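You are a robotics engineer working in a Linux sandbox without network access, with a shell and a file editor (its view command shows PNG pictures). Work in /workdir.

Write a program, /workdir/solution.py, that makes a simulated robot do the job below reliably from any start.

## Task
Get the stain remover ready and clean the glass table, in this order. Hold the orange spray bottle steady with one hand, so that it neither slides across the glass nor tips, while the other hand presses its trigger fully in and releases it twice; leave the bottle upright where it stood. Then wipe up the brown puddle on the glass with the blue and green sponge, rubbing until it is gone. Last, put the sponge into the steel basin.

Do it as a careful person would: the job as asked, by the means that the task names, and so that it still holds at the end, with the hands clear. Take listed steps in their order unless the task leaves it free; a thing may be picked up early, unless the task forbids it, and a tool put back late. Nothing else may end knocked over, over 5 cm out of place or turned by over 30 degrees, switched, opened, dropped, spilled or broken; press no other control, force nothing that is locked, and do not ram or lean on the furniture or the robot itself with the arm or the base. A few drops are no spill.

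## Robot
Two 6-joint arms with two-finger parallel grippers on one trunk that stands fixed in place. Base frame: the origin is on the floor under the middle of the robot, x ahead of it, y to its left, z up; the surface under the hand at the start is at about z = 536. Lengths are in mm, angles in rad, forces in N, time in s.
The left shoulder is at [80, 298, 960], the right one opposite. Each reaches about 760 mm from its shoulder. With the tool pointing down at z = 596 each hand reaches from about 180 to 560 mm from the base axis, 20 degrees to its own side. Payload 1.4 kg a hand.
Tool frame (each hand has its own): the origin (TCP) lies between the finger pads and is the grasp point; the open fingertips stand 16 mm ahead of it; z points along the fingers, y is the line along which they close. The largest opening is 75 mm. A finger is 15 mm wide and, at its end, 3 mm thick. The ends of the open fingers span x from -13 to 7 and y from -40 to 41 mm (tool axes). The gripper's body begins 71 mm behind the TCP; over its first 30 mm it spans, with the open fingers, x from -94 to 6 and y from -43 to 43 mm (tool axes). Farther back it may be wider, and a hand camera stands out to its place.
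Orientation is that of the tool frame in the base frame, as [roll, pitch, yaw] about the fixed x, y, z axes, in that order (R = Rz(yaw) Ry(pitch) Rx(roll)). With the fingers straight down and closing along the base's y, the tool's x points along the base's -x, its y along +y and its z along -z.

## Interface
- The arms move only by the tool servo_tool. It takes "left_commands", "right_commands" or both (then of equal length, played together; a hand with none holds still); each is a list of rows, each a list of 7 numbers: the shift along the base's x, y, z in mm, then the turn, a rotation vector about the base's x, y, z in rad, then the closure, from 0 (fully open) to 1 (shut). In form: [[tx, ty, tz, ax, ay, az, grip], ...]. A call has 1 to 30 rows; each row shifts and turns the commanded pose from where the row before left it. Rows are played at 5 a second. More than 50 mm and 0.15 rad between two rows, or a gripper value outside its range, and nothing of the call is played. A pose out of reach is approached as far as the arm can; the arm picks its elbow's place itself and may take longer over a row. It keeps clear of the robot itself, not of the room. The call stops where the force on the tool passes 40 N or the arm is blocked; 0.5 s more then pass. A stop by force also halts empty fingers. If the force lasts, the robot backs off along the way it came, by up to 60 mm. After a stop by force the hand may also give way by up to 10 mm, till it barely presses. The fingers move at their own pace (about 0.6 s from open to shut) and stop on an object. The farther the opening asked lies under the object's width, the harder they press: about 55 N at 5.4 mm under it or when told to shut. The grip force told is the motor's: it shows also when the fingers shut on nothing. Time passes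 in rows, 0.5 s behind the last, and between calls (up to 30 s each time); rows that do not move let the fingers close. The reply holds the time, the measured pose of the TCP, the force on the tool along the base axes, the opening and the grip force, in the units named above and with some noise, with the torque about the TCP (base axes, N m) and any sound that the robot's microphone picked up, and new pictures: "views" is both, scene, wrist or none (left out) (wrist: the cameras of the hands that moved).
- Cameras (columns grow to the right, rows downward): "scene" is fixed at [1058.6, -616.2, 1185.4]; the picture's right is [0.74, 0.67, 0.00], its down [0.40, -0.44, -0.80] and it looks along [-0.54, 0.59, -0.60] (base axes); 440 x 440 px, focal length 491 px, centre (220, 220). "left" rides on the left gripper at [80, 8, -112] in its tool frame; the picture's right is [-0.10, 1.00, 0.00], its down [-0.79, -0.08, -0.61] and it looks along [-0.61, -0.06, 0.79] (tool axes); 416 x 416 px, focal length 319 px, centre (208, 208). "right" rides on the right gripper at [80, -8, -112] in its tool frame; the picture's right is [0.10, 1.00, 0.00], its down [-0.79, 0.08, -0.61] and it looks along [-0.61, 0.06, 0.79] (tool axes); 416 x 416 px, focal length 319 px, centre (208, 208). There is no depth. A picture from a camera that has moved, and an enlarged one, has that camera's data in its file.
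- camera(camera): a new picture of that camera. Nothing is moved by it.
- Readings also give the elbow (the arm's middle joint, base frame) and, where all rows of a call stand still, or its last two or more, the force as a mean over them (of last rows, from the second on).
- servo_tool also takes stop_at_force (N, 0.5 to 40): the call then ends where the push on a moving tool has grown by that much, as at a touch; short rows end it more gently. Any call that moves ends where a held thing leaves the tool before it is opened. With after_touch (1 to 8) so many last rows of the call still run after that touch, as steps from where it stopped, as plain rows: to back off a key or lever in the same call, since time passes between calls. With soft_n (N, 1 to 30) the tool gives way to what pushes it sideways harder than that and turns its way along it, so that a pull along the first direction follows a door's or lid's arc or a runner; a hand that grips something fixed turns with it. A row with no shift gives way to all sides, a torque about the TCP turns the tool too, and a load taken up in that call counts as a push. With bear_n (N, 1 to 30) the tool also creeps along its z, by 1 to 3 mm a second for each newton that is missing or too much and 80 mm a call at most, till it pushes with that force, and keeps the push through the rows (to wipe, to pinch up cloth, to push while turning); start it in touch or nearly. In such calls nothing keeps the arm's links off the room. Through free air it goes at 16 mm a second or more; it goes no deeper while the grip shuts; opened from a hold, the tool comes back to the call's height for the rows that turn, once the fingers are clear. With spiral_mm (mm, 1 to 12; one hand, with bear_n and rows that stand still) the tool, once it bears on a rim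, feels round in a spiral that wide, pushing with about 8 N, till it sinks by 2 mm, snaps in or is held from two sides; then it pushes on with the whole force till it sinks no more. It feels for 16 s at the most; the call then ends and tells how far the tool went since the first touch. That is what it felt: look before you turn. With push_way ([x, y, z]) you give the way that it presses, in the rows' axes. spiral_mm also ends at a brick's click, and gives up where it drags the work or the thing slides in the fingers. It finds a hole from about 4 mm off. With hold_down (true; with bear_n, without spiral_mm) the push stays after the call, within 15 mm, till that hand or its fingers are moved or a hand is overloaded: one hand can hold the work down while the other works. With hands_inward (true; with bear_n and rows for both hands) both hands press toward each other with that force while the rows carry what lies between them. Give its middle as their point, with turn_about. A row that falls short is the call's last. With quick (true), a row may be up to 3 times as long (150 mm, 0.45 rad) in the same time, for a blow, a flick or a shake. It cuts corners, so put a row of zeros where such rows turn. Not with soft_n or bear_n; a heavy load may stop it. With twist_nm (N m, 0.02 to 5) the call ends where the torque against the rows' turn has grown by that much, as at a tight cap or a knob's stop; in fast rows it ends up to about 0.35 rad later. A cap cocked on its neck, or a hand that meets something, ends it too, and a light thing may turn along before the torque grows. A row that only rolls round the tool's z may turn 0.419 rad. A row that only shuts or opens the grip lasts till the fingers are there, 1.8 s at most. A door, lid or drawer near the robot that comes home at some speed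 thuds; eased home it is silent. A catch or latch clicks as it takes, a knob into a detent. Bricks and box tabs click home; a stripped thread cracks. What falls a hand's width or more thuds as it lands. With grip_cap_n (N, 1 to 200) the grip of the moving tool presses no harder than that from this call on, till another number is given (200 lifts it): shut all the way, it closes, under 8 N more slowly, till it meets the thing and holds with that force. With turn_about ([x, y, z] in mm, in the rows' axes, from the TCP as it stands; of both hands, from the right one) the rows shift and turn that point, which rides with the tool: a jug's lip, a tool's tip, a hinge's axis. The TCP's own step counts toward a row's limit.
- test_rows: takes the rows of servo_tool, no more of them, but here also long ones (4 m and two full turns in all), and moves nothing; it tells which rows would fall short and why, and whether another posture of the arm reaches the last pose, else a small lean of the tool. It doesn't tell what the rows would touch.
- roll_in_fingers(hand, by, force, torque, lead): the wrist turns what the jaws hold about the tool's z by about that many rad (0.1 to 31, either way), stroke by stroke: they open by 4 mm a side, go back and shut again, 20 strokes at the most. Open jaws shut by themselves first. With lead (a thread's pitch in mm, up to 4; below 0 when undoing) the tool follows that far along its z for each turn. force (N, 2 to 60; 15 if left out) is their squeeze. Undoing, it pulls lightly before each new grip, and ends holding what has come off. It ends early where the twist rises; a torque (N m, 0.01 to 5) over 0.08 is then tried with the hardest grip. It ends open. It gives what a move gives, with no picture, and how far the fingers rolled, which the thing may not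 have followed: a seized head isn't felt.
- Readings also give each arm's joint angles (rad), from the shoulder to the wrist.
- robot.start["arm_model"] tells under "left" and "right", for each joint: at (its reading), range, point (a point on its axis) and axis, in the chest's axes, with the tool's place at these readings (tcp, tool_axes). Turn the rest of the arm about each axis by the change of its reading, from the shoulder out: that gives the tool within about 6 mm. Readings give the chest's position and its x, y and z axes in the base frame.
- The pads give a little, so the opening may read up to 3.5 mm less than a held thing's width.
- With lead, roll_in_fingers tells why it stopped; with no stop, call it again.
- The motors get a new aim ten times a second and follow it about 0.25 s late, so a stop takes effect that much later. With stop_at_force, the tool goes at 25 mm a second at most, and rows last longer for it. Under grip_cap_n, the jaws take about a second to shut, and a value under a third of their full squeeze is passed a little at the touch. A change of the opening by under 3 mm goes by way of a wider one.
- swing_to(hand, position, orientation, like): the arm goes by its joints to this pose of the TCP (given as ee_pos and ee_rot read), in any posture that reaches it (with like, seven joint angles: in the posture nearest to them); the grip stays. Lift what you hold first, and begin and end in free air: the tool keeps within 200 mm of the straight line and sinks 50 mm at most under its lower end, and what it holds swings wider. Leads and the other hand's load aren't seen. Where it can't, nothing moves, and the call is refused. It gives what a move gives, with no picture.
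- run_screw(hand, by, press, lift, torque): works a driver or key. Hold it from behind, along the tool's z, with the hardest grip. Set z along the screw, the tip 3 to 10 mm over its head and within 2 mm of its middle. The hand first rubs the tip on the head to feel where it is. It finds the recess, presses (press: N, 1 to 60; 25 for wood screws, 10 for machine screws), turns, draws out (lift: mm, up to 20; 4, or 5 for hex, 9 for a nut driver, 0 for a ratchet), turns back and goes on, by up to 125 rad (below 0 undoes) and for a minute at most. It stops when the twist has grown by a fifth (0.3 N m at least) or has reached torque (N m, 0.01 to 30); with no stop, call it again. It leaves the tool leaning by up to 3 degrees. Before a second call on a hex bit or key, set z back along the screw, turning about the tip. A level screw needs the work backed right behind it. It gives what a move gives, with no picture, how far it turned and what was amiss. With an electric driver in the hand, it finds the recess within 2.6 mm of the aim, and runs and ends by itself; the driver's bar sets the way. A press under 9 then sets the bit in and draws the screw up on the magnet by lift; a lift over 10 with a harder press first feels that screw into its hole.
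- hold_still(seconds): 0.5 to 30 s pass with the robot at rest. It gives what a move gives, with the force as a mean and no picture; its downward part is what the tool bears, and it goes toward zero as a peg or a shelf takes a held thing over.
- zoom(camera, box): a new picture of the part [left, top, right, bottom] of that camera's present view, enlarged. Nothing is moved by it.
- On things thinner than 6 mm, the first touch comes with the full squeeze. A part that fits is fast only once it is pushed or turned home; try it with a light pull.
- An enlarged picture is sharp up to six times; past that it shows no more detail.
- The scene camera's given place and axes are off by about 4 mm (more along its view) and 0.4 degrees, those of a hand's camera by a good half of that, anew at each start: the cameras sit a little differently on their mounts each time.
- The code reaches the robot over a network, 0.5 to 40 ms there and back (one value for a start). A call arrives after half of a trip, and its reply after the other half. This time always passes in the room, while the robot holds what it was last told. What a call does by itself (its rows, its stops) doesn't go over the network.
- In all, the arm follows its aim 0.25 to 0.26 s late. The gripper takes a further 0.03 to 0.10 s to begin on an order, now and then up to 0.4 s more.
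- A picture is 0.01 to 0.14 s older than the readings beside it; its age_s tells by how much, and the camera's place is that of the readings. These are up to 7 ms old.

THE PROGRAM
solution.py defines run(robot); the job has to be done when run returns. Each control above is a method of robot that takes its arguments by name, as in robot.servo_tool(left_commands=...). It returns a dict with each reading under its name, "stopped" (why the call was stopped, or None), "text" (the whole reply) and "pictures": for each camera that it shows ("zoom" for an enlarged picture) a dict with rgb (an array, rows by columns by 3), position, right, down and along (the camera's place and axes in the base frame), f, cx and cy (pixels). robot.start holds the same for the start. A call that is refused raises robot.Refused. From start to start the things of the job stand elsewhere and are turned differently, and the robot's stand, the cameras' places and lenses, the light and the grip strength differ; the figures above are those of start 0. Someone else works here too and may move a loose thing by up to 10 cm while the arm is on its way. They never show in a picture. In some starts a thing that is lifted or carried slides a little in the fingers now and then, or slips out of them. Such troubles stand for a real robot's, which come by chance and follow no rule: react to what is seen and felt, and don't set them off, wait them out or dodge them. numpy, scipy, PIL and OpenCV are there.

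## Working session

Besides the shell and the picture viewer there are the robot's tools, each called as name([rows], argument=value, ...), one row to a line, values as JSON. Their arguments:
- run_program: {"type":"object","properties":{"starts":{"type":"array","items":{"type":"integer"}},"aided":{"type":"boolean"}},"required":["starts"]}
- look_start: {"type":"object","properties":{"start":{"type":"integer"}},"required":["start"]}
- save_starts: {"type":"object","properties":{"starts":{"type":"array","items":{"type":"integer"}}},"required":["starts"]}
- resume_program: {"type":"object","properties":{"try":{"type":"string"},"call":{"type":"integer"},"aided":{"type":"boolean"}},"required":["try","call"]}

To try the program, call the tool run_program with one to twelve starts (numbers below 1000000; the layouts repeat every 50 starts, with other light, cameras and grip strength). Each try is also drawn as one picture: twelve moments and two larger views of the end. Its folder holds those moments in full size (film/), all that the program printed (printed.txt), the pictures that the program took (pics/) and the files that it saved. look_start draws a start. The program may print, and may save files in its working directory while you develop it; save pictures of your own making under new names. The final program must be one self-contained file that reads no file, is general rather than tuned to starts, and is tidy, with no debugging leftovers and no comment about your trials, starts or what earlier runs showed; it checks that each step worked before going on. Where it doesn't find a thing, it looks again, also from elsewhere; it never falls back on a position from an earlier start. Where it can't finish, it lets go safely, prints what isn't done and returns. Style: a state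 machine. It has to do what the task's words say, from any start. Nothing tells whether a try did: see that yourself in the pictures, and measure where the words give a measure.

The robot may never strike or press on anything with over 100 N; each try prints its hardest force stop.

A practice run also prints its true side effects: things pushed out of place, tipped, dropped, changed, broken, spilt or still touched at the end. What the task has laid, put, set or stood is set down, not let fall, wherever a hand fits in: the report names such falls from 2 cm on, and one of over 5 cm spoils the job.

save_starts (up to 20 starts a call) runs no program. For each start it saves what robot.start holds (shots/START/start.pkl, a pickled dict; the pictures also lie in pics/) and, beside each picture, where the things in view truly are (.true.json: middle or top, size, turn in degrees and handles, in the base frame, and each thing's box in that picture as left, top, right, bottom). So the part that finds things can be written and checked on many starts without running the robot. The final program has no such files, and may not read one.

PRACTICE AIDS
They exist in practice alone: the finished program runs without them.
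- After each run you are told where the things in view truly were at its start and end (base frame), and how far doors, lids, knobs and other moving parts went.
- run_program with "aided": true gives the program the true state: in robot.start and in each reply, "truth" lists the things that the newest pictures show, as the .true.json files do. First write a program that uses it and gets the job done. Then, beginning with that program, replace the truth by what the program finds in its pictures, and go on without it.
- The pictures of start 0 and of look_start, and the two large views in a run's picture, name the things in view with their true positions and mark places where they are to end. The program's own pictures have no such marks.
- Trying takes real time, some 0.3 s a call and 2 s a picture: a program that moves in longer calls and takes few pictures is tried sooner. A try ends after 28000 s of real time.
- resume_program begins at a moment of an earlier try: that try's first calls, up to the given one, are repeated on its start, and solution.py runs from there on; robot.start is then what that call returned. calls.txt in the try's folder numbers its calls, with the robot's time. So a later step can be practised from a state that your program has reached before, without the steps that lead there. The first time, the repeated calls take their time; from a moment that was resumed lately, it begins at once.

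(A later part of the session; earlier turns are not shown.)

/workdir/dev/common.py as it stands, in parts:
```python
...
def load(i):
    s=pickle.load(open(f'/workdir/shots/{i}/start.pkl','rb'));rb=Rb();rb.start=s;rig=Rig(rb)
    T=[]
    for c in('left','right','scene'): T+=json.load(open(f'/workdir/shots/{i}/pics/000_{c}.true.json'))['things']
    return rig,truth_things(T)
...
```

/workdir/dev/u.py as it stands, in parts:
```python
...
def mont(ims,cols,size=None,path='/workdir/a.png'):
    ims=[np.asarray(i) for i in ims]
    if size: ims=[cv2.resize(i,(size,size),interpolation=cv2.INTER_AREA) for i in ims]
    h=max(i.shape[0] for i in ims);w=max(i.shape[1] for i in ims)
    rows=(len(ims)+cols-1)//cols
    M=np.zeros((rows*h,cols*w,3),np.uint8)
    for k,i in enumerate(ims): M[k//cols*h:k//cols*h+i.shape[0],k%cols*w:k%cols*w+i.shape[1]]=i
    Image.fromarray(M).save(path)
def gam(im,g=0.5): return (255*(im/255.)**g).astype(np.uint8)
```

```bash
cd /workdir; cat src/70_job*; cat dev/log.py dev/common.py dev/u.py
```

```text
# --------------------------------------------------------------------------- the job

class State(enum.Enum):
    SURVEY = "finding the things"
    HOLD = "taking hold of the bottle"
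    PINCH = "reaching for the trigger"
    PUMP = "working the trigger"
    RELEASE = "letting go of the bottle"
    FIND_PUDDLE = "finding the puddle"
    PICK = "picking up the sponge"
    WIPE = "wiping"
    HAND_OVER = "setting the sponge down for the other hand"
    INSPECT = "looking for remains"
    STOW = "putting the sponge into the basin"
    VERIFY = "checking the result"
    DONE = "done"


class Job:
    """Each state checks its own work and names the next. After a setback the hands let go and survey anew."""

    PRESSES, MOST_WIPES, MOST_VISITS = 2, 5, 12

    def __init__(self, robot):
        self.rig = Rig(robot)
        self.scout = Scout(self.rig)
        self.retreats = {}
        self.holder = self.presser = self.pinch = self.pinch_tool = self.stood = None
        self.carrier = self.picked_at = self.region = self.stains = None
        self.presses = self.wipes = 0
        self.stowed = False

    def run(self):
        steps = {State.SURVEY: self.survey, State.HOLD: self.hold, State.PINCH: self.reach_trigger,
                 State.PUMP: self.pump, State.RELEASE: self.release, State.FIND_PUDDLE: self.find_puddle,
                 State.PICK: self.pick, State.WIPE: self.wipe, State.HAND_OVER: self.hand_over,
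                 State.INSPECT: self.inspect, State.STOW: self.stow, State.VERIFY: self.verify}
        state, visits = State.SURVEY, collections.Counter()
        while state is not State.DONE and visits[state] < self.MOST_VISITS:
            visits[state] += 1
            try:
                state = steps[state]()
            except Setback as setback:
                print(f"Setback while {state.value}: {setback}")
                self.let_go()
                state = State.SURVEY
        self.let_go()
        self.report()

    def report(self):
        bottle = self.scout.bottle
        aims = {"the trigger is not pressed twice": self.presses == self.PRESSES,
                "the bottle has not stayed in its place": self.stood is None or distance(bottle.place, self.stood) < 25,
                "the puddle is not gone": self.stains is not None and not len(self.stains),
                "the sponge is not in the basin": self.stowed}
        missed = [text for text, met in aims.items() if not met]
        print("Not done: " + "; ".join(missed) + "." if missed else "The job is done.")

    # ---- moves that several states share

    def come_near(self, hand, thing, grasp):
        """Brings the hand in sight of a loose thing. Tells whether that is still in place, else notes its new one."""
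        tool = thing.place @ grasp.tool
        hand.forget_error()
        goals = (backed(tool, standoff) for standoff in (130, 100, 75))
        hand.travel(next((goal for goal in goals if hand.can_travel(goal, self.scout.obstacles())), backed(tool, 50)),
                    self.scout.obstacles())
        place = levelled(hand.recognise(thing.shape, thing.place), hand.tool[:3, 3])
        in_place = distance(place, thing.place) < 25 and angle(place, thing.place) < 0.2
        if not in_place:
            thing.place = place
        return in_place

    def home_in(self, hand, thing, grasp, standoffs):
        """Steers the open hand onto the grasp by its camera, and gives the place at which it sees the thing."""
        tool = thing.place @ grasp.tool
        hand.tried.append(tool)
        hand.travel(backed(tool, standoffs[0] + 15), self.scout.obstacles())
        self.retreats[hand] = -55 * tool[:3, 2]
        seen = hand.recognise(thing.shape, thing.place)
        if distance(seen @ grasp.tool, tool) > 35:
            raise Setback("the thing has been moved")
        for standoff in (*standoffs, 0, 0, 0):
            hand.glide(backed(seen @ grasp.tool, standoff), 8, tolerance=1.0)
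            seen = hand.recognise(thing.shape, seen, roughly=False)
            miss = distance(hand.tool, seen @ grasp.tool)
            if miss < 1.2:
                break
        if miss > 3.5:
            raise Setback(f"the {hand.name} hand stays {miss:.0f} mm off its grasp")
        return seen

    def set_down(self, hand, tool):
        """Lowers the sponge till it bears at this tool pose, opens the hand and lifts that clear."""
        shape, grasp = hand.load.shape, hand.load.grasp
        hand.glide(raised(tool, 10))
        hand.glide(raised(tool, -4), 4, touching=True)
        self.scout.sponge, hand.load = Thing(shape, tool @ np.linalg.inv(grasp)), None
        hand.set_jaws(OPEN)
        hand.withdraw(self.retreats.pop(hand))
        self.scout.park(hand)

    def let_go(self):
        """Sets down what is held, and takes the hands away, the one that came last first."""
        for hand in [*reversed(self.retreats), *self.rig.hands]:
            with contextlib.suppress(Setback):
                if hand.load and hand.holds():
                    hand.withdraw(20 * UP)
                    hand.travel(raised(self.picked_at, LIFT), self.scout.obstacles())
                    self.set_down(hand, self.picked_at)
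            with contextlib.suppress(Setback):
                if hand.load and hand.holds():
                    hand.glide(raised(hand.tool, self.picked_at[2, 3] - hand.tool[2, 3]), 4, touching=True)
            with contextlib.suppress(Setback):
                hand.load = None
                if hand in self.retreats:
                    retreat = self.retreats.pop(hand)
                    hand.set_jaws(OPEN)
                    hand.withdraw(retreat)
                self.scout.park(hand)

    def check_grip(self, hand):
        if not hand.holds():
            raise Setback(f"the sponge is not in the {hand.name} hand")

    # ---- states

    def survey(self):
        for hand in self.rig.hands:
            self.scout.park(hand)
        self.scout.find_bottle()
        self.scout.find_basin()
        self.scout.find_sponge()
        if self.presses < self.PRESSES:
            return State.HOLD
        return State.FIND_PUDDLE if self.region is None else State.INSPECT if len(self.stains) else State.PICK

    def hold(self):
        bottle, obstacles = self.scout.bottle, self.scout.obstacles()
        for holder, hold, presser, pinch in itertools.islice(
                plan_pumping(self.rig, bottle.place, self.scout.obstacles(but=bottle)), 0, None):
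            self.scout.park(presser)
            holding = holder.arm.balls(holder.arm.solve(bottle.place @ hold.tool)[0], HEAD_WIDTH)
            if presser.route(backed(bottle.place @ pinch.tool, PINCH_STANDOFF + 10), np.vstack([obstacles, holding])):
                break
        else:
            raise Setback("the hands do not both reach the bottle")
        if not self.come_near(holder, bottle, hold):
            return State.HOLD
        seen = self.home_in(holder, bottle, hold, (40,))
        holder.rest()
        holder.set_jaws(0, force=25)
        self.holder, self.presser, self.pinch = holder, presser, pinch
        self.check_hold()
        place = levelled(seen, holder.tool[:3, 3])
        if distance(place, bottle.place) > 15:
            bottle.place = place
        self.stood = bottle.place
        return State.PINCH

    def check_hold(self):
        if abs(self.holder.opening - HEAD_WIDTH) > 4 or self.holder.squeeze < 10:
            raise Setback("the bottle is not held by its head")

    def reach_trigger(self):
        self.pinch_tool = self.home_in(self.presser, self.scout.bottle, self.pinch, (40, 22)) @ self.pinch.tool
        self.presser.set_jaws(self.pinch.released + 6)
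        return State.PUMP

    def work_trigger(self, widths):
        """Takes the fingers through these widths so that the one behind the neck stays in its place."""
        hand, pinch = self.presser, self.pinch
        across = self.pinch_tool[:3, :3] @ pinch.tool[:3, :3].T @ pinch.across
        shifts = np.clip(pinch.released - np.array(widths), 0, pinch.released - pinch.pressed + 6) / 2
        hand.follow([hand.joints_for(shifted(self.pinch_tool, -shift * across)) for shift in shifts],
                    [closure_for(width) for width in widths], touching=True, grip_cap_n=45)

    def pump(self):
        hand, pinch = self.presser, self.pinch
        widths = np.linspace(pinch.released + 2, pinch.pressed - 10, 6)
        self.check_hold()
        self.work_trigger([*widths, 30])
        fully_in = hand.squeeze > 25 and -6.5 < hand.opening - pinch.pressed < 0.5
        self.presses += fully_in
        self.work_trigger([*widths[-2::-1], pinch.released + 6, pinch.released + 6])
        if not fully_in:
            raise Setback("the trigger did not go fully in")
        if hand.opening < pinch.released + 2:
            raise Setback("the trigger is not released")
        return State.PUMP if self.presses < self.PRESSES else State.RELEASE

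    def release(self):
        self.let_go()
        self.scout.find_bottle()
        return State.FIND_PUDDLE

    def find_puddle(self):
        self.region, self.stains = self.scout.find_puddle()
        return State.PICK

    def plan_wipe(self, hand, load, points):
        margin = max(15 - 3 * self.wipes, 7)
        return plan_wipe(hand, load, points, self.scout.obstacles(but=self.scout.sponge), margin)

    def plan_stowing(self, hand, load):
        return plan_stowing(hand, load, self.scout.basin, self.scout.obstacles(but=self.scout.sponge))

    def pick(self):
        sponge, obstacles = self.scout.sponge, self.scout.obstacles(but=self.scout.sponge)
        if len(self.stains) and self.wipes < self.MOST_WIPES:
            then, use = State.WIPE, functools.partial(self.plan_wipe, points=self.stains[::4])
        else:
            then, use = State.STOW, self.plan_stowing
        plan = plan_pick(self.rig.hands, sponge, obstacles, use)
        if not plan:
            then, plan = State.HAND_OVER, plan_pick(self.rig.hands, sponge, obstacles, lambda hand, load: [0])
        if not plan:
            raise Setback("no hand reaches the sponge")
        hand, grasp, _ = plan
        self.scout.park(self.rig.other(hand))
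        if not self.come_near(hand, sponge, grasp):
            return State.PICK
        seen = self.home_in(hand, sponge, grasp, (35,))
        hand.rest()
        hand.level_on(seen)
        self.carrier, self.picked_at, self.retreats[hand] = hand, hand.tool, 70 * UP
        hand.set_jaws(held_width(sponge.shape), force=200)
        hand.load, self.scout.sponge = grasp.load, None
        hand.withdraw(LIFT * UP)
        self.check_grip(hand)
        return then

    def wipe(self):
        hand, points = self.carrier, self.stains
        self.scout.glance()
        depth = min(7 + 3 * self.wipes, 14)
        for _ in range(3):
            plan = self.plan_wipe(hand, hand.load, points) if len(points) else None
            if not plan or not plan[1].any():
                break
            tools, covered, _ = plan
            hand.travel(raised(tools[0], LIFT), self.scout.obstacles())
            hand.glide(raised(tools[0], 8))
            hand.glide(raised(tools[0], -depth), 4, touching=True)
            hand.follow([hand.joints_for(raised(tool, -depth)) for tool in tools], touching=True)
            hand.glide(raised(tools[-1], LIFT))
            self.check_grip(hand)
            points = points[~covered]
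        self.wipes += 1
        return State.HAND_OVER

    def hand_over(self):
        giver, scout = self.carrier, self.scout
        taker, obstacles = self.rig.other(giver), scout.obstacles()
        takings = list(sponge_grasps(giver.load.shape, leans=[0]))
        takings = [grasp for grasp in takings if self.plan_stowing(taker, grasp.load)] or takings
        wet = Stains.GRID[self.region]
        ground = np.vstack([wet, apply(scout.basin.place, ring(0, 60, 60)), scout.bottle.place[:3, 3],
                            self.picked_at[:3, 3]])
        for place in plan_handover(giver, taker, takings, ground, wet, obstacles)[:20]:
            tool = place @ giver.load.grasp
            if giver.can_travel(raised(tool, LIFT), obstacles):
                giver.travel(raised(tool, LIFT), obstacles)
                self.check_grip(giver)
                self.set_down(giver, tool)
                scout.find_sponge()
                return State.INSPECT
        raise Setback("there is no place that both hands reach")

    def inspect(self):
        self.stains = self.scout.find_remains(self.region)
        return State.PICK

    def stow(self):
        hand, scout = self.carrier, self.scout
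        basin = scout.basin
        plan = self.plan_stowing(hand, hand.load)
        if not plan:
            raise Setback(f"the {hand.name} hand does not reach into the basin")
        hand.travel(raised(plan[0], OVER_RIM), scout.obstacles())
        self.check_grip(hand)
        scout.glance()
        if distance(scout.basin.place, basin.place) > 15:
            return State.STOW
        self.retreats[hand] = OVER_RIM * UP
        self.set_down(hand, plan[0])
        return State.VERIFY

    def verify(self):
        self.scout.glance()
        self.stowed = self.scout.sponge_is_in_basin()
        if not self.stowed:
            raise Setback("the sponge does not show in the basin")
        return State.DONE


def run(robot):
    Job(robot).run()


# ---- DEV LOGGING
import time as _t
np.set_printoptions(suppress=True,precision=1,linewidth=220)
_T={};_N=[0]
def _truth():
    T=_T;o={}
    if 'small spray bottle' in T:
        b=T['small spray bottle'];B=standing(*b['centre'][:2],np.radians(b['yaw']+180));o['bottle']=shifted(B,-8.3*B[:3,0])
    if 'sponge' in T:
        k=np.array(T['sponge']['corners']);e=max((k[1]-k[0],k[2]-k[1]),key=lambda e:np.linalg.norm(e[:2]));o['sponge']=raised(standing(*T['sponge']['centre'][:2],np.arctan2(e[1],e[0])),T['sponge']['centre'][2]-552)
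    if 'steel basin' in T: o['basin']=standing(*T['steel basin']['centre'][:2],0)
    return o
_call=Rig.call
def call(self,control,**a):
    _N[0]+=1
    r=_call(self,control,**a)
    for t in r.get('truth') or []: _T[t['name']]=t
    if r.get('stopped'): print('   ! call',_N[0],r['stopped'][:150])
    if r.get('sound'): print('   ! sound',_N[0],r['sound'])
    return r
Rig.call=call
def _wrap(name):
    f=getattr(Job,name)
    def g(self,*a,**k):
        print(f"[{_N[0]}] t={self.rig.reading['time']:.0f} {name}",flush=True)
        try: return f(self,*a,**k)
        finally:
            T=_truth();row=''
            for n in('bottle','basin','sponge'):
                th=getattr(self.scout,n)
                if th and n in T and name in('survey','release','hand_over','stow','verify','hold'): row+=f" {n} {th.place[:2,3]} err{(th.place-T[n])[:2,3]} {np.degrees((heading(th.place)-heading(T[n])+th.shape.period/2)%th.shape.period-th.shape.period/2):.0f}d"
            b=_T.get('small spray bottle')
            if b and name in('survey','hold','reach_trigger','pump','release','wipe','verify'): row+=f" B{b['centre']} {b['yaw']} {b['tilt']}"
            if name=='hold' and self.holder: row+=f" holder {self.holder.name} {self.holder.opening} {self.holder.squeeze}"
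            if name in('find_puddle','inspect') and self.stains is not None: row+=f" stains {len(self.stains)*4} {self.stains.mean(0) if len(self.stains) else ''}"
            if name in('pick','wipe') and self.carrier: row+=f" {self.carrier.name} {self.carrier.opening} {self.carrier.squeeze} shift{self.carrier.shift} twist{np.degrees(Rotation.from_matrix(self.carrier.twist).as_rotvec())}"
            if row: print('  ',row)
    setattr(Job,name,g)
for n in 'survey hold reach_trigger pump release find_puddle pick wipe hand_over inspect stow verify'.split(): _wrap(n)
_fit=fit_shape;_F=[0]
def fit_shape(*a,**k):
    r=_fit(*a,**k);_F[0]=(r,a[0],a[1]);return r
_rec=Hand.recognise
def recognise(self,shape,guess,view=None,roughly=True):
    try: return _rec(self,shape,guess,view,roughly)
    finally:
        (p,f),sh,v=_F[0];T=_truth().get('bottle' if shape is BOTTLE else 'sponge')
        print(f"     [{_N[0]}] see {self.name} {shape.tint} f{f:.2f} c{cover(sh,v,p):.2f} d{apply(p,sh.middle)-apply(guess,sh.middle)} r{np.degrees(turn_between(guess,p))} rel{(np.linalg.inv(p)@self.tool)[:3,3]}")
Hand.recognise=recognise
_fot=fit_on_table
def fit_on_table(shape,view,spot):
    r=_fot(shape,view,spot);print(f"     [{_N[0]}] fit {shape.tint} {shape.size[2]:.0f} {'scene' if view.fixed else 'hand'} {r[0].place[:2,3]} {r[1]:.2f}");return r
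_fr=find_rim
def find_rim(view):
    r=_fr(view);print(f"     [{_N[0]}] rim {r[0].place[:2,3]} {r[1]:.2f}");return r
_wt=Job.work_trigger
def work_trigger(self,w):
    _wt(self,w)
    if self.rig.robot.start.get('truth'): self.rig.call('camera',camera='scene')
    print('     trigger',self.presser.opening,self.presser.squeeze,round(self.pinch.released,1),round(self.pinch.pressed,1),_T.get('small spray bottle trigger',{}).get('now'),_T.get('small spray bottle',{}).get('centre'))
Job.work_trigger=work_trigger
_lo=Scout.look_over
def look_over(self,p):
    print('     lookout for',len(p),'points');return _lo(self,p)
Scout.look_over=look_over
_sj=Hand.set_jaws
def set_jaws(self,o,force=None):
    tr=getattr(self,'_rel',None)
    _sj(self,o,force)
Hand.set_jaws=set_jaws
_sd=Job.set_down
def set_down(self,hand,tool):
    g=hand.load.grasp;P=tool@np.linalg.inv(g)
    if self.rig.robot.start.get('truth'):
        self.rig.call('camera',camera=hand.name);print('     held sponge: believed',apply(hand.tool@np.linalg.inv(g),(0,0,16)),'true',_T['sponge']['centre'])
    print('     set down at',apply(P,(0,0,16)),'tip',round(np.degrees(np.arccos(min(1,P[2,2])))),'gap',round(gaps(hand.arm.balls(hand.arm.solve(tool)[0]),self.scout.basin.balls).min()))
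    _sd(self,hand,tool)
Job.set_down=set_down
_pw=Job.plan_wipe
def _plan_wipe(self,hand,load,points):
    r=_pw(self,hand,load,points)
    if hand.load and r: print('     wipe plan',len(points),'covered',round(r[1].mean(),3),'rows',len(r[0]))
    return r
Job.plan_wipe=_plan_wipe
from lib import *
from u import *
import pickle,json,time
np.set_printoptions(suppress=True,precision=0,linewidth=200)
class Rb: pass
def fakezoom(p,pt,half):
    v=View(p);c=v.project(pt);r=half*v.focal/v.depth(pt);k=220/r
    M=np.array([[k,0,220-k*(c[0]-.5)-.5],[0,k,220-k*(c[1]-.5)-.5]]);q=dict(p);q['rgb']=cv2.warpAffine(p['rgb'],M,(440,440),flags=cv2.INTER_CUBIC)
    q['f']=p['f']*k;q['cx']=220+k*(p['cx']-c[0]);q['cy']=220+k*(p['cy']-c[1]);return q
def truth_things(T):
    T={t['name']:t for t in T};o={}
    if 'small spray bottle' in T:
        b=T['small spray bottle'];B=standing(*b['centre'][:2],np.radians(b['yaw']+180));o['bottle']=Thing(BOTTLE,shifted(B,-8.3*B[:3,0]))
    if 'sponge' in T:
        k=np.array(T['sponge']['corners']);e=max((k[1]-k[0],k[2]-k[1]),key=lambda e:np.linalg.norm(e[:2]));o['sponge']=Thing(SPONGES[0],standing(*T['sponge']['centre'][:2],np.arctan2(e[1],e[0])))
    if 'steel basin' in T: o['basin']=Thing(BASIN,standing(*T['steel basin']['centre'][:2],0))
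    return o
def load(i):
    s=pickle.load(open(f'/workdir/shots/{i}/start.pkl','rb'));rb=Rb();rb.start=s;rig=Rig(rb)
    T=[]
    for c in('left','right','scene'): T+=json.load(open(f'/workdir/shots/{i}/pics/000_{c}.true.json'))['things']
    return rig,truth_things(T)
def pic(path):
    j=json.load(open(path[:-4]+'.json'));j['rgb']=np.array(Image.open(path).convert('RGB'));return j
def draw(rgb,v,shape,places):
    im=gam(np.asarray(rgb),.75).copy()
    for P,c in zip(places,((0,255,255),(255,0,255),(255,255,0))):
        for u in v.project(apply(P,outline(shape,v,P,3)[0])): cv2.circle(im,tuple(np.floor(u).astype(int).tolist()),0,c,-1)
    return im
import numpy as np,pickle,cv2
from PIL import Image
from scipy.spatial.transform import Rotation as Rot
def proj(p,X):
    d=np.asarray(X,float)-p['position']; z=d@p['along']
    return np.stack([p['cx']+p['f']*(d@p['right'])/z,p['cy']+p['f']*(d@p['down'])/z],-1)
def mont(ims,cols,size=None,path='/workdir/a.png'):
    ims=[np.asarray(i) for i in ims]
    if size: ims=[cv2.resize(i,(size,size),interpolation=cv2.INTER_AREA) for i in ims]
    h=max(i.shape[0] for i in ims);w=max(i.shape[1] for i in ims)
    rows=(len(ims)+cols-1)//cols
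    M=np.zeros((rows*h,cols*w,3),np.uint8)
    for k,i in enumerate(ims): M[k//cols*h:k//cols*h+i.shape[0],k%cols*w:k%cols*w+i.shape[1]]=i
    Image.fromarray(M).save(path)
def gam(im,g=0.5): return (255*(im/255.)**g).astype(np.uint8)
```

```bash
cd /workdir; python3 - <<'E'
import json
for i in range(0,30,3):
    T=json.load(open(f'shots/{i}/pics/000_scene.true.json'))['things']
    print(i,[(t['name'],t.get('size')) for t in T])
print(json.dumps(T,indent=0)[:3000].replace('\n',' '))
E
cat runs/017_start3/printed.txt | head -60; cat runs/017_start0/printed.txt | head -120
```

```text
0 [('small spray bottle', [99.0, 52.0, 225.0]), ('small spray bottle trigger', None), ('sponge', None), ('steel basin', [248.0, 242.0, 78.0])]
3 [('small spray bottle', [99.0, 52.0, 225.0]), ('small spray bottle trigger', None), ('sponge', None), ('steel basin', [248.0, 242.0, 78.0])]
6 [('small spray bottle', [99.0, 52.0, 225.0]), ('small spray bottle trigger', None), ('sponge', None), ('steel basin', [248.0, 242.0, 78.0])]
9 [('small spray bottle', [99.0, 52.0, 225.0]), ('small spray bottle trigger', None), ('sponge', None), ('steel basin', [248.0, 242.0, 78.0])]
12 [('small spray bottle', [99.0, 52.0, 225.0]), ('small spray bottle trigger', None), ('sponge', None), ('steel basin', [248.0, 242.0, 78.0])]
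15 [('small spray bottle', [99.0, 52.0, 225.0]), ('small spray bottle trigger', None), ('sponge', None), ('steel basin', [248.0, 242.0, 78.0])]
18 [('small spray bottle', [99.0, 52.0, 225.0]), ('small spray bottle trigger', None), ('sponge', None), ('steel basin', [248.0, 242.0, 78.0])]
21 [('small spray bottle', [99.0, 52.0, 225.0]), ('small spray bottle trigger', None), ('sponge', None), ('steel basin', [248.0, 242.0, 78.0])]
24 [('small spray bottle', [99.0, 52.0, 225.0]), ('small spray bottle trigger', None), ('sponge', None), ('steel basin', [248.0, 242.0, 78.0])]
27 [('small spray bottle', [99.0, 52.0, 225.0]), ('small spray bottle trigger', None), ('sponge', None), ('steel basin', [248.0, 242.0, 78.0])]
[ { "name": "small spray bottle", "centre": [ 403.0, -105.0, 648.0 ], "size": [ 99.0, 52.0, 225.0 ], "yaw": 112.0, "tilt": 0, "foot_top_z": [ 536.0, 761.0 ], "box": [ 212, 187, 254, 273 ] }, { "name": "small spray bottle trigger", "centre": [ 414.0, -133.0, 716.0 ], "handles": [ [ 417.0, -140.0, 711.0 ] ], "moves": "turns", "axis": [ 0.93, 0.37, 0.0 ], "pivot": [ 412.0, -129.0, 739.0 ], "now": -0.0, "shut_open": [ 0.0, 20.0 ], "box": [ 217, 200, 223, 216 ] }, { "name": "sponge", "centre": [ 481.0, 198.0, 552.0 ], "corners": [ [ 512.0, 242.0, 539.0 ], [ 428.0, 211.0, 539.0 ], [ 449.0, 154.0, 553.0 ], [ 533.0, 185.0, 565.0 ] ], "top_z": 568.0, "box": [ 327, 295, 362, 335 ] }, { "name": "steel basin", "centre": [ 587.0, -387.0, 575.0 ], "size": [ 248.0, 242.0, 78.0 ], "yaw": -136.0, "tilt": 0, "foot_top_z": [ 536.0, 614.0 ], "box": [ 41, 227, 146, 301 ] } ]
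[0] t=0 survey
     [4] fit orange 224 scene [469.3 -25.7] 0.88
     [5] rim [ 526. -340.] 0.83
     [6] rim [ 524. -338.] 0.76
     [8] fit blue-green 32 scene [555.9 195.1] 0.62
     [8] fit blue-green 60 scene [569.8 206.4] 0.71
    bottle [469.3 -25.7] err[-1.6  2.7] -1d basin [ 524. -338.] err[-6. -2.] 0d sponge [569.8 206.4] err[16.8 15.4] -0d B[479.0, -30.0, 648.0] 169.0 0
[8] t=4 hold
     [10] see right orange f0.30 c0.58 d[ -4.4  26.9 -30.8] r[ 1.6 -0.3 -1.2] rel[-84.3 -16.  342. ]
    bottle [469.3 -25.7] err[-1.6  2.7] -1d basin [ 524. -338.] err[-6. -2.] 0d sponge [569.8 206.4] err[16.8 15.4] -0d B[479.0, -30.0, 648.0] 169.0 0
Setback while taking hold of the bottle: the right hand does not see the orange thing where it was
[11] t=24 survey
     [13] fit orange 224 scene [469.2 -25.7] 0.88
     [14] rim [ 526. -340.] 0.84
     [15] rim [ 524. -338.] 0.77
     [17] fit blue-green 32 scene [555.9 195. ] 0.61
     [17] fit blue-green 60 scene [569.9 206.4] 0.72
    bottle [469.2 -25.7] err[-1.6  2.7] -1d basin [ 524. -338.] err[-6. -2.] 0d sponge [569.9 206.4] err[16.9 15.4] 0d B[479.0, -30.0, 648.0] 169.0 0
[17] t=24 hold
     [19] see right orange f0.37 c0.57 d[ -6.1  27.2 -29.1] r[ 0.9 -0.5  0.4] rel[-80.7 -19.5 339. ]
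    bottle [469.2 -25.7] err[-1.6  2.7] -1d basin [ 524. -338.] err[-6. -2.] 0d sponge [569.9 206.4] err[16.9 15.4] 0d B[479.0, -30.0, 648.0] 169.0 0
Setback while taking hold of the bottle: the right hand does not see the orange thing where it was
[20] t=33 survey
     [22] fit orange 224 scene [469.6 -25.4] 0.89
     [23] rim [ 526. -340.] 0.84
     [24] rim [ 524. -338.] 0.76
     [26] fit blue-green 32 scene [555.9 195.1] 0.61
     [26] fit blue-green 60 scene [569.6 206.3] 0.71
    bottle [469.6 -25.4] err[-1.3  3.1] -1d basin [ 524. -338.] err[-6. -2.] 0d sponge [569.6 206.3] err[16.6 15.3] -0d B[479.0, -30.0, 648.0] 169.0 0
[26] t=33 hold
     [28] see right orange f0.31 c0.57 d[ -7.5  26.8 -28.6] r[ 0.6 -0.6  0.8] rel[-79.  -20.7 338.6]
    bottle [469.6 -25.4] err[-1.3  3.1] -1d basin [ 524. -338.] err[-6. -2.] 0d sponge [569.6 206.3] err[16.6 15.3] -0d B[479.0, -30.0, 648.0] 169.0 0
Setback while taking hold of the bottle: the right hand does not see the orange thing where it was
[29] t=43 survey
     [31] fit orange 224 scene [469.4 -25.6] 0.88
     [32] rim [ 526. -340.] 0.84
     [33] rim [ 524. -338.] 0.76
     [35] fit blue-green 32 scene [556.1 195.2] 0.62
     [35] fit blue-green 60 scene [565.8 203.8] 0.63
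     [36] fit blue-green 32 scene [792.8 138.3] 0.27
     [36] fit blue-green 60 scene [818.1 126.1] 0.30
     [37] fit blue-green 32 scene [750.8 255.4] 0.55
     [37] fit blue-green 60 scene [745.5 264.8] 0.53
     lookout for 37 points
     [39] see right orange f0.92 c0.66 d[11.6 10.3 24.6] r[ 3.5 -1.6 -1.6] rel[-198.5 -186.8  292. ]
     [40] fit blue-green 32 hand [542.8 183.7] 0.96
     [40] fit blue-green 60 hand [536.  169.9] 0.62
    bottle [469.4 -25.6] err[-1.5  2.9] -1d basin [ 524. -338.] err[-6. -2.] 0d sponge [542.8 183.7] err[-10.2  -7.3] -1d B[479.0, -30.0, 648.0] 169.0 0
[40] t=54 hold
     [42] see right orange f0.35 c0.56 d[ -4.1  27.  -30.8] r[ 0.8 -0.4 -0. ] rel[-83.8 -20.5 341.1]
    bottle [469.4 -25.6] err[-1.5  2.9] -1d basin [ 524. -338.] err[-6. -2.] 0d sponge [542.8 183.7] err[-10.2  -7.3] -1d B[479.0, -30.0, 648.0] 169.0 0
Setback while taking hold of the bottle: the right hand does not see the orange thing where it was
[43] t=62 survey
     [45] fit orange 224 scene [469.3 -25.6] 0.88
     [46] rim [ 526. -340.] 0.84
     [47] rim [ 524. -338.] 0.77
     [49] fit blue-green 32 scene [555.8 195.1] 0.61
     [49] fit blue-green 60 scene [569.6 206.4] 0.72
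    bottle [469.3 -25.6] err[-1.5  2.8] -1d basin [ 524. -338.] err[-6. -2.] 0d sponge [569.6 206.4] err[16.6 15.4] -0d B[479.0, -30.0, 648.0] 169.0 0
[49] t=62 hold
[0] t=0 survey
     [4] fit orange 224 scene [414.4 559.5] 0.49
     [5] fit orange 224 scene [567.  166.6] 0.80
     [6] rim [ 728. -218.] 0.73
     [7] rim [ 728. -218.] 0.75
     [9] fit blue-green 32 scene [846.9 -95.3] 0.16
     [9] fit blue-green 60 scene [873.9 -90.3] 0.26
     [10] fit blue-green 32 scene [517.4 291.2] 0.76
     [10] fit blue-green 60 scene [550.  285.9] 0.45
    bottle [567.  166.6] err[0.3 2.1] -0d basin [ 728. -218.] err[ 5. -3.] 0d sponge [517.4 291.2] err[ 8.4 -6.8] 0d B[575.0, 165.0, 648.0] -177.0 0
[10] t=4 hold
     [12] see right orange f0.94 c0.64 d[ 4.4  6.3 -2.4] r[2.4 1.5 1.4] rel[-147.1    1.6  229.1]
     [14] see right orange f1.00 c0.66 d[4.  2.2 0.5] r[ 2.3 -0.9  0.6] rel[-67.5   1.1 220.5]
     [20] see right orange f0.98 c0.69 d[ 0.5 -1.1  1.3] r[ 0.1 -0.   0.2] rel[-49.4  -0.5 214.5]
     [26] see right orange f1.00 c0.71 d[-0.2 -0.6  1.7] r[0.2 0.7 0.2] rel[ -9.2  -0.2 208.6]
     [32] see right orange f1.00 c0.66 d[-0.2 -0.  -0.8] r[ 0.   0.3 -0. ] rel[-11.4  -0.6 209. ]
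    bottle [567.  166.6] err[0.3 1.1] -0d basin [ 728. -218.] err[ 5. -3.] 0d sponge [517.4 291.2] err[ 8.4 -6.8] 0d B[575.0, 166.0, 648.0] -177.0 0 holder right 24.0 22.1
[34] t=44 reach_trigger
     [36] see left orange f0.79 c0.74 d[-3.  -4.   3.6] r[-4.  -2.7  0.5] rel[ 12.2  60.  180.8]
     [42] see left orange f0.77 c0.72 d[0.6 2.3 0.1] r[ 0.2 -0.4  0.5] rel[  9.2  42.9 175. ]
     [44] see left orange f0.79 c0.73 d[-0.3 -1.4  1.1] r[ 0.5  0.  -0.1] rel[ 11.5  28.  166.8]
     [50] see left orange f0.83 c0.71 d[-1.1  0.5 -0.4] r[ 1.6  0.7 -0.4] rel[ 16.7   5.6 160.5]
     [56] see left orange f0.95 c0.70 d[0.2 2.6 0.7] r[ 1.1  0.7 -0. ] rel[ 15.9   4.8 161. ]
     [58] see left orange f0.90 c0.70 d[0.6 1.5 0. ] r[ 0.4  0.2 -0. ] rel[ 13.1   5.2 158.8]
    B[575.0, 165.0, 648.0] -177.0 0
[59] t=66 pump
     trigger 48.9 42.5 61.4 49.8 20.0 [576.0, 166.0, 649.0]
     trigger 67.0 0.1 61.4 49.8 -0.0 [573.0, 170.0, 649.0]
    B[573.0, 170.0, 649.0] -177.0 1
[63] t=70 pump
     trigger 48.6 40.9 61.4 49.8 20.0 [575.0, 170.0, 649.0]
     trigger 67.4 0.0 61.4 49.8 -0.0 [573.0, 172.0, 649.0]
    B[573.0, 172.0, 649.0] -176.0 2
[67] t=74 release
     [75] fit orange 224 scene [410.6 574.2] 0.51
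     [76] fit orange 224 scene [568.8 173.5] 0.81
    bottle [568.8 173.5] err[0.1 2.1] -0d basin [ 728. -218.] err[ 5. -3.] 0d sponge [517.4 291.2] err[ 8.4 -6.8] 0d B[577.0, 172.0, 648.0] -176.0 0
[76] t=92 find_puddle
    stains 6512 [416.8 148.9 536. ]
[78] t=92 pick
     [80] see left blue-green f1.00 c0.92 d[-10.9   3.8  12.4] r[-0.5  0.2 -0.8] rel[  0.8 -10.2 136. ]
     [82] see left blue-green f0.98 c0.91 d[-10.7   6.6   9.4] r[-2.6  2.3 -1. ] rel[  1.2 -13.   63.8]
     [88] see left blue-green f1.00 c0.92 d[-1.7  0.9  0.3] r[-0.4 -0.1  0.1] rel[-4.  -0.9 55.9]
     [94] see left blue-green f0.95 c0.93 d[ 0.1 -0.3 -1.6] r[ 0.3 -0.2  0.2] rel[-2.1 -1.2 23.5]
     [100] see left blue-green f0.88 c0.93 d[-1.2 -2.1 -0.8] r[ 0.2 -0.  -0.2] rel[-4.1  0.8 20.1]
    left 37.5 8.2 shift[-0.  -0.  -7.4] twist[ 2.5 -2.  -0. ]
[103] t=121 wipe
     [105] fit orange 224 scene [ 80.4 243.2] 0.50
     [106] fit orange 224 scene [148.4 196.3] 0.42
     [107] fit orange 224 scene [569.4 172.6] 0.76
     [107] rim [ 726. -218.] 0.73
     [108] rim [ 728. -218.] 0.75
     wipe plan 1628 covered 1.0 rows 88
    B[576.0, 172.0, 648.0] -177.0 0 left 37.7 7.4 shift[-0.  -0.  -7.4] twist[ 2.5 -2.  -0. ]
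[115] t=154 hand_over
     held sponge: believed [450.6  14.6 598.2] true [450.0, 18.0, 595.0]
     set down at [450.  15. 552.] tip 0 gap 171
     [124] fit blue-green 32 scene [463.7   4.2] 0.84
     [124] fit blue-green 60 scene [475.9  -7.6] 0.63
    bottle [569.4 172.6] err[1.7 1.1] 1d basin [ 728. -218.] err[ 5. -3.] 0d sponge [463.7   4.2] err[ 13.7 -11.8] 0d
[124] t=177 inspect
     lookout for 75 points
     [127] see left orange f0.92 c0.76 d[ 0.9 -8.1  1.7] r[-1.  -0.3 -1.2] rel[-247.    83.9  298.2]
     lookout for 44 points
     [130] see left orange f0.90 c0.53 d[-0.5 -6.   1.4] r[-1.  -0.4 -2.6] rel[-90.   -6.1 299.4]
    stains 0 
[131] t=190 pick
     [133] see right blue-green f1.00 c0.90 d[-24.3   9.4  13. ] r[-2.6  2.5 -1.9] rel[-44.7 -21.  128.7]
     [135] see right blue-green f0.97 c0.91 d[-19.6   7.3   9.2] r[-0.2  4.6 -1.3] rel[-14.9 -18.4  60.3]
     [141] see right blue-green f1.00 c0.92 d[-2.3  1.6  0.4] r[-0.1  0.4  0.3] rel[-20.1  -2.1  54.7]
     [145] see right blue-green f0.98 c0.91 d[ 0.4  0.4 -0.8] r[-0.1  0.4  0.1] rel[-6.   0.9 23.6]
     [150] see right blue-green f1.00 c0.90 d[ 1.7 -1.   1.1] r[-0.2 -0.  -0.2] rel[-6.7  1.4 21.4]
     [156] see right blue-green f0.99 c0.90 d[-0.5  0.5 -0.4] r[-0.1  0.  -0.1] rel[-5.6  0.5 22.8]
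   ! call 158 stopped in row 6 (right hand): the held thing left the tool; the commanded pose is now the measured one
    right 40.9 4.9 shift[-0.  -0.  -9.9] twist[ 0.6 -5.4  0. ]
Setback while picking up the sponge: the right arm stopped in row 6 (right hand): the held thing left the tool; the commanded pose is now the measured one
[161] t=223 survey
     [163] fit orange 224 scene [415.2 558.7] 0.46
     [164] fit orange 224 scene [568.5 174. ] 0.80
     [165] rim [ 728. -218.] 0.73
     [166] rim [ 728. -218.] 0.75
     [168] fit blue-green 32 scene [463.6   5. ] 0.83
     [168] fit blue-green 60 scene [475.5  -6.2] 0.63
    bottle [568.5 174. ] err[0.7 2.4] -1d basin [ 728. -218.] err[ 5. -3.] 0d sponge [463.6   5. ] err[ 13.6 -12. ] -0d B[576.0, 172.0, 648.0] -177.0 0
[168] t=223 pick
     [170] see right blue-green f1.00 c0.91 d[-24.3   8.6  13.8] r[-2.1  3.8 -1.6] rel[-45.2 -21.8 126.6]
     [172] see right blue-green f0.98 c0.91 d[-20.9   8.3   9.6] r[-2.1  3.5 -2.2] rel[-14.6 -20.   59.8]
     [178] see right blue-green f1.00 c0.92 d[ 0.7 -0.2  0.2] r[0.8 0.6 0.3] rel[-17.8   0.   54.1]
     [184] see right blue-green f0.98 c0.92 d[-0.9  0.8 -1.2] r[0.2 0.8 0.5] rel[-5.2 -0.1 23.8]
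     [186] see right blue-green f0.98 c0.91 d[ 1.7 -2.   0.4] r[ 0.3  0.3 -0. ] rel[-5.5  2.3 22.3]
     [192] see right blue-green f0.96 c0.91 d[ 0.4 -0.1 -0.2] r[ 0.1  0.  -0.1] rel[-4.2 -1.2 23.3]
    right 37.8 5.9 shift[-0.  -0.  -9.1] twist[ 0.6 -5.3  0. ]
[195] t=252 stow
     [198] fit orange 224 scene [411.6 573.8] 0.46
     [199] fit orange 224 scene [568.4 174. ] 0.79
     [199] rim [ 728. -220.] 0.69
     [200] rim [ 728. -220.] 0.72
     held sponge: believed [ 717.3 -224.2  688.9] true [728.0, -220.0, 690.0]
     set down at [ 718.9 -219.1  577.3] tip 35 gap 13
    bottle [568.4 174. ] err[0.7 2.5] -1d basin [ 728. -220.] err[ 5. -5.] 0d sponge [ 728. -218.] err[-15.  -5.] -3d
[206] t=271 verify
     [208] fit orange 224 scene [414.2 560.2] 0.50
     [209] fit orange 224 scene [568.4 174. ] 0.80
     [209] rim [ 726. -218.] 0.76
     [210] rim [ 726. -218.] 0.77
    bottle [568.4 174. ] err[0.7 2.4] -1d basin [ 726. -218.] err[ 3. -3.] 0d sponge [ 728. -218.] err[-15.  -5.] -3d B[576.0, 172.0, 648.0] -177.0 0
The job is done.
```

```bash
cd /workdir; ls runs/017_start3/pics | head -30; cd dev; python3 - <<'E'
from u import *
import glob
fs=sorted(glob.glob('/workdir/runs/017_start3/pics/*_right.png'))[:2]+sorted(glob.glob('/workdir/runs/017_start0/pics/*_right.png'))[:4]+sorted(glob.glob('/workdir/runs/017_start0/pics/*_left.png'))[:3]
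print(fs)
mont([gam(np.array(Image.open(f).convert('RGB')),.75) for f in fs],3)
E
```

```text
000_left.json
000_left.png
000_right.json
000_right.png
000_scene.json
000_scene.png
003_scene.json
003_scene.png
004_zoom.json
004_zoom.png
005_scene.json
005_scene.png
006_zoom.json
006_zoom.png
007_scene.json
007_scene.png
008_zoom.json
008_zoom.png
011_right.json
011_right.png
013_scene.json
013_scene.png
014_zoom.json
014_zoom.png
015_scene.json
015_scene.png
016_zoom.json
016_zoom.png
017_scene.json
017_scene.png
['/workdir/runs/017_start3/pics/000_right.png', '/workdir/runs/017_start3/pics/011_right.png', '/workdir/runs/017_start0/pics/000_right.png', '/workdir/runs/017_start0/pics/013_right.png', '/workdir/runs/017_start0/pics/015_right.png', '/workdir/runs/017_start0/pics/022_right.png', '/workdir/runs/017_start0/pics/000_left.png', '/workdir/runs/017_start0/pics/041_left.png', '/workdir/runs/017_start0/pics/047_left.png']
```

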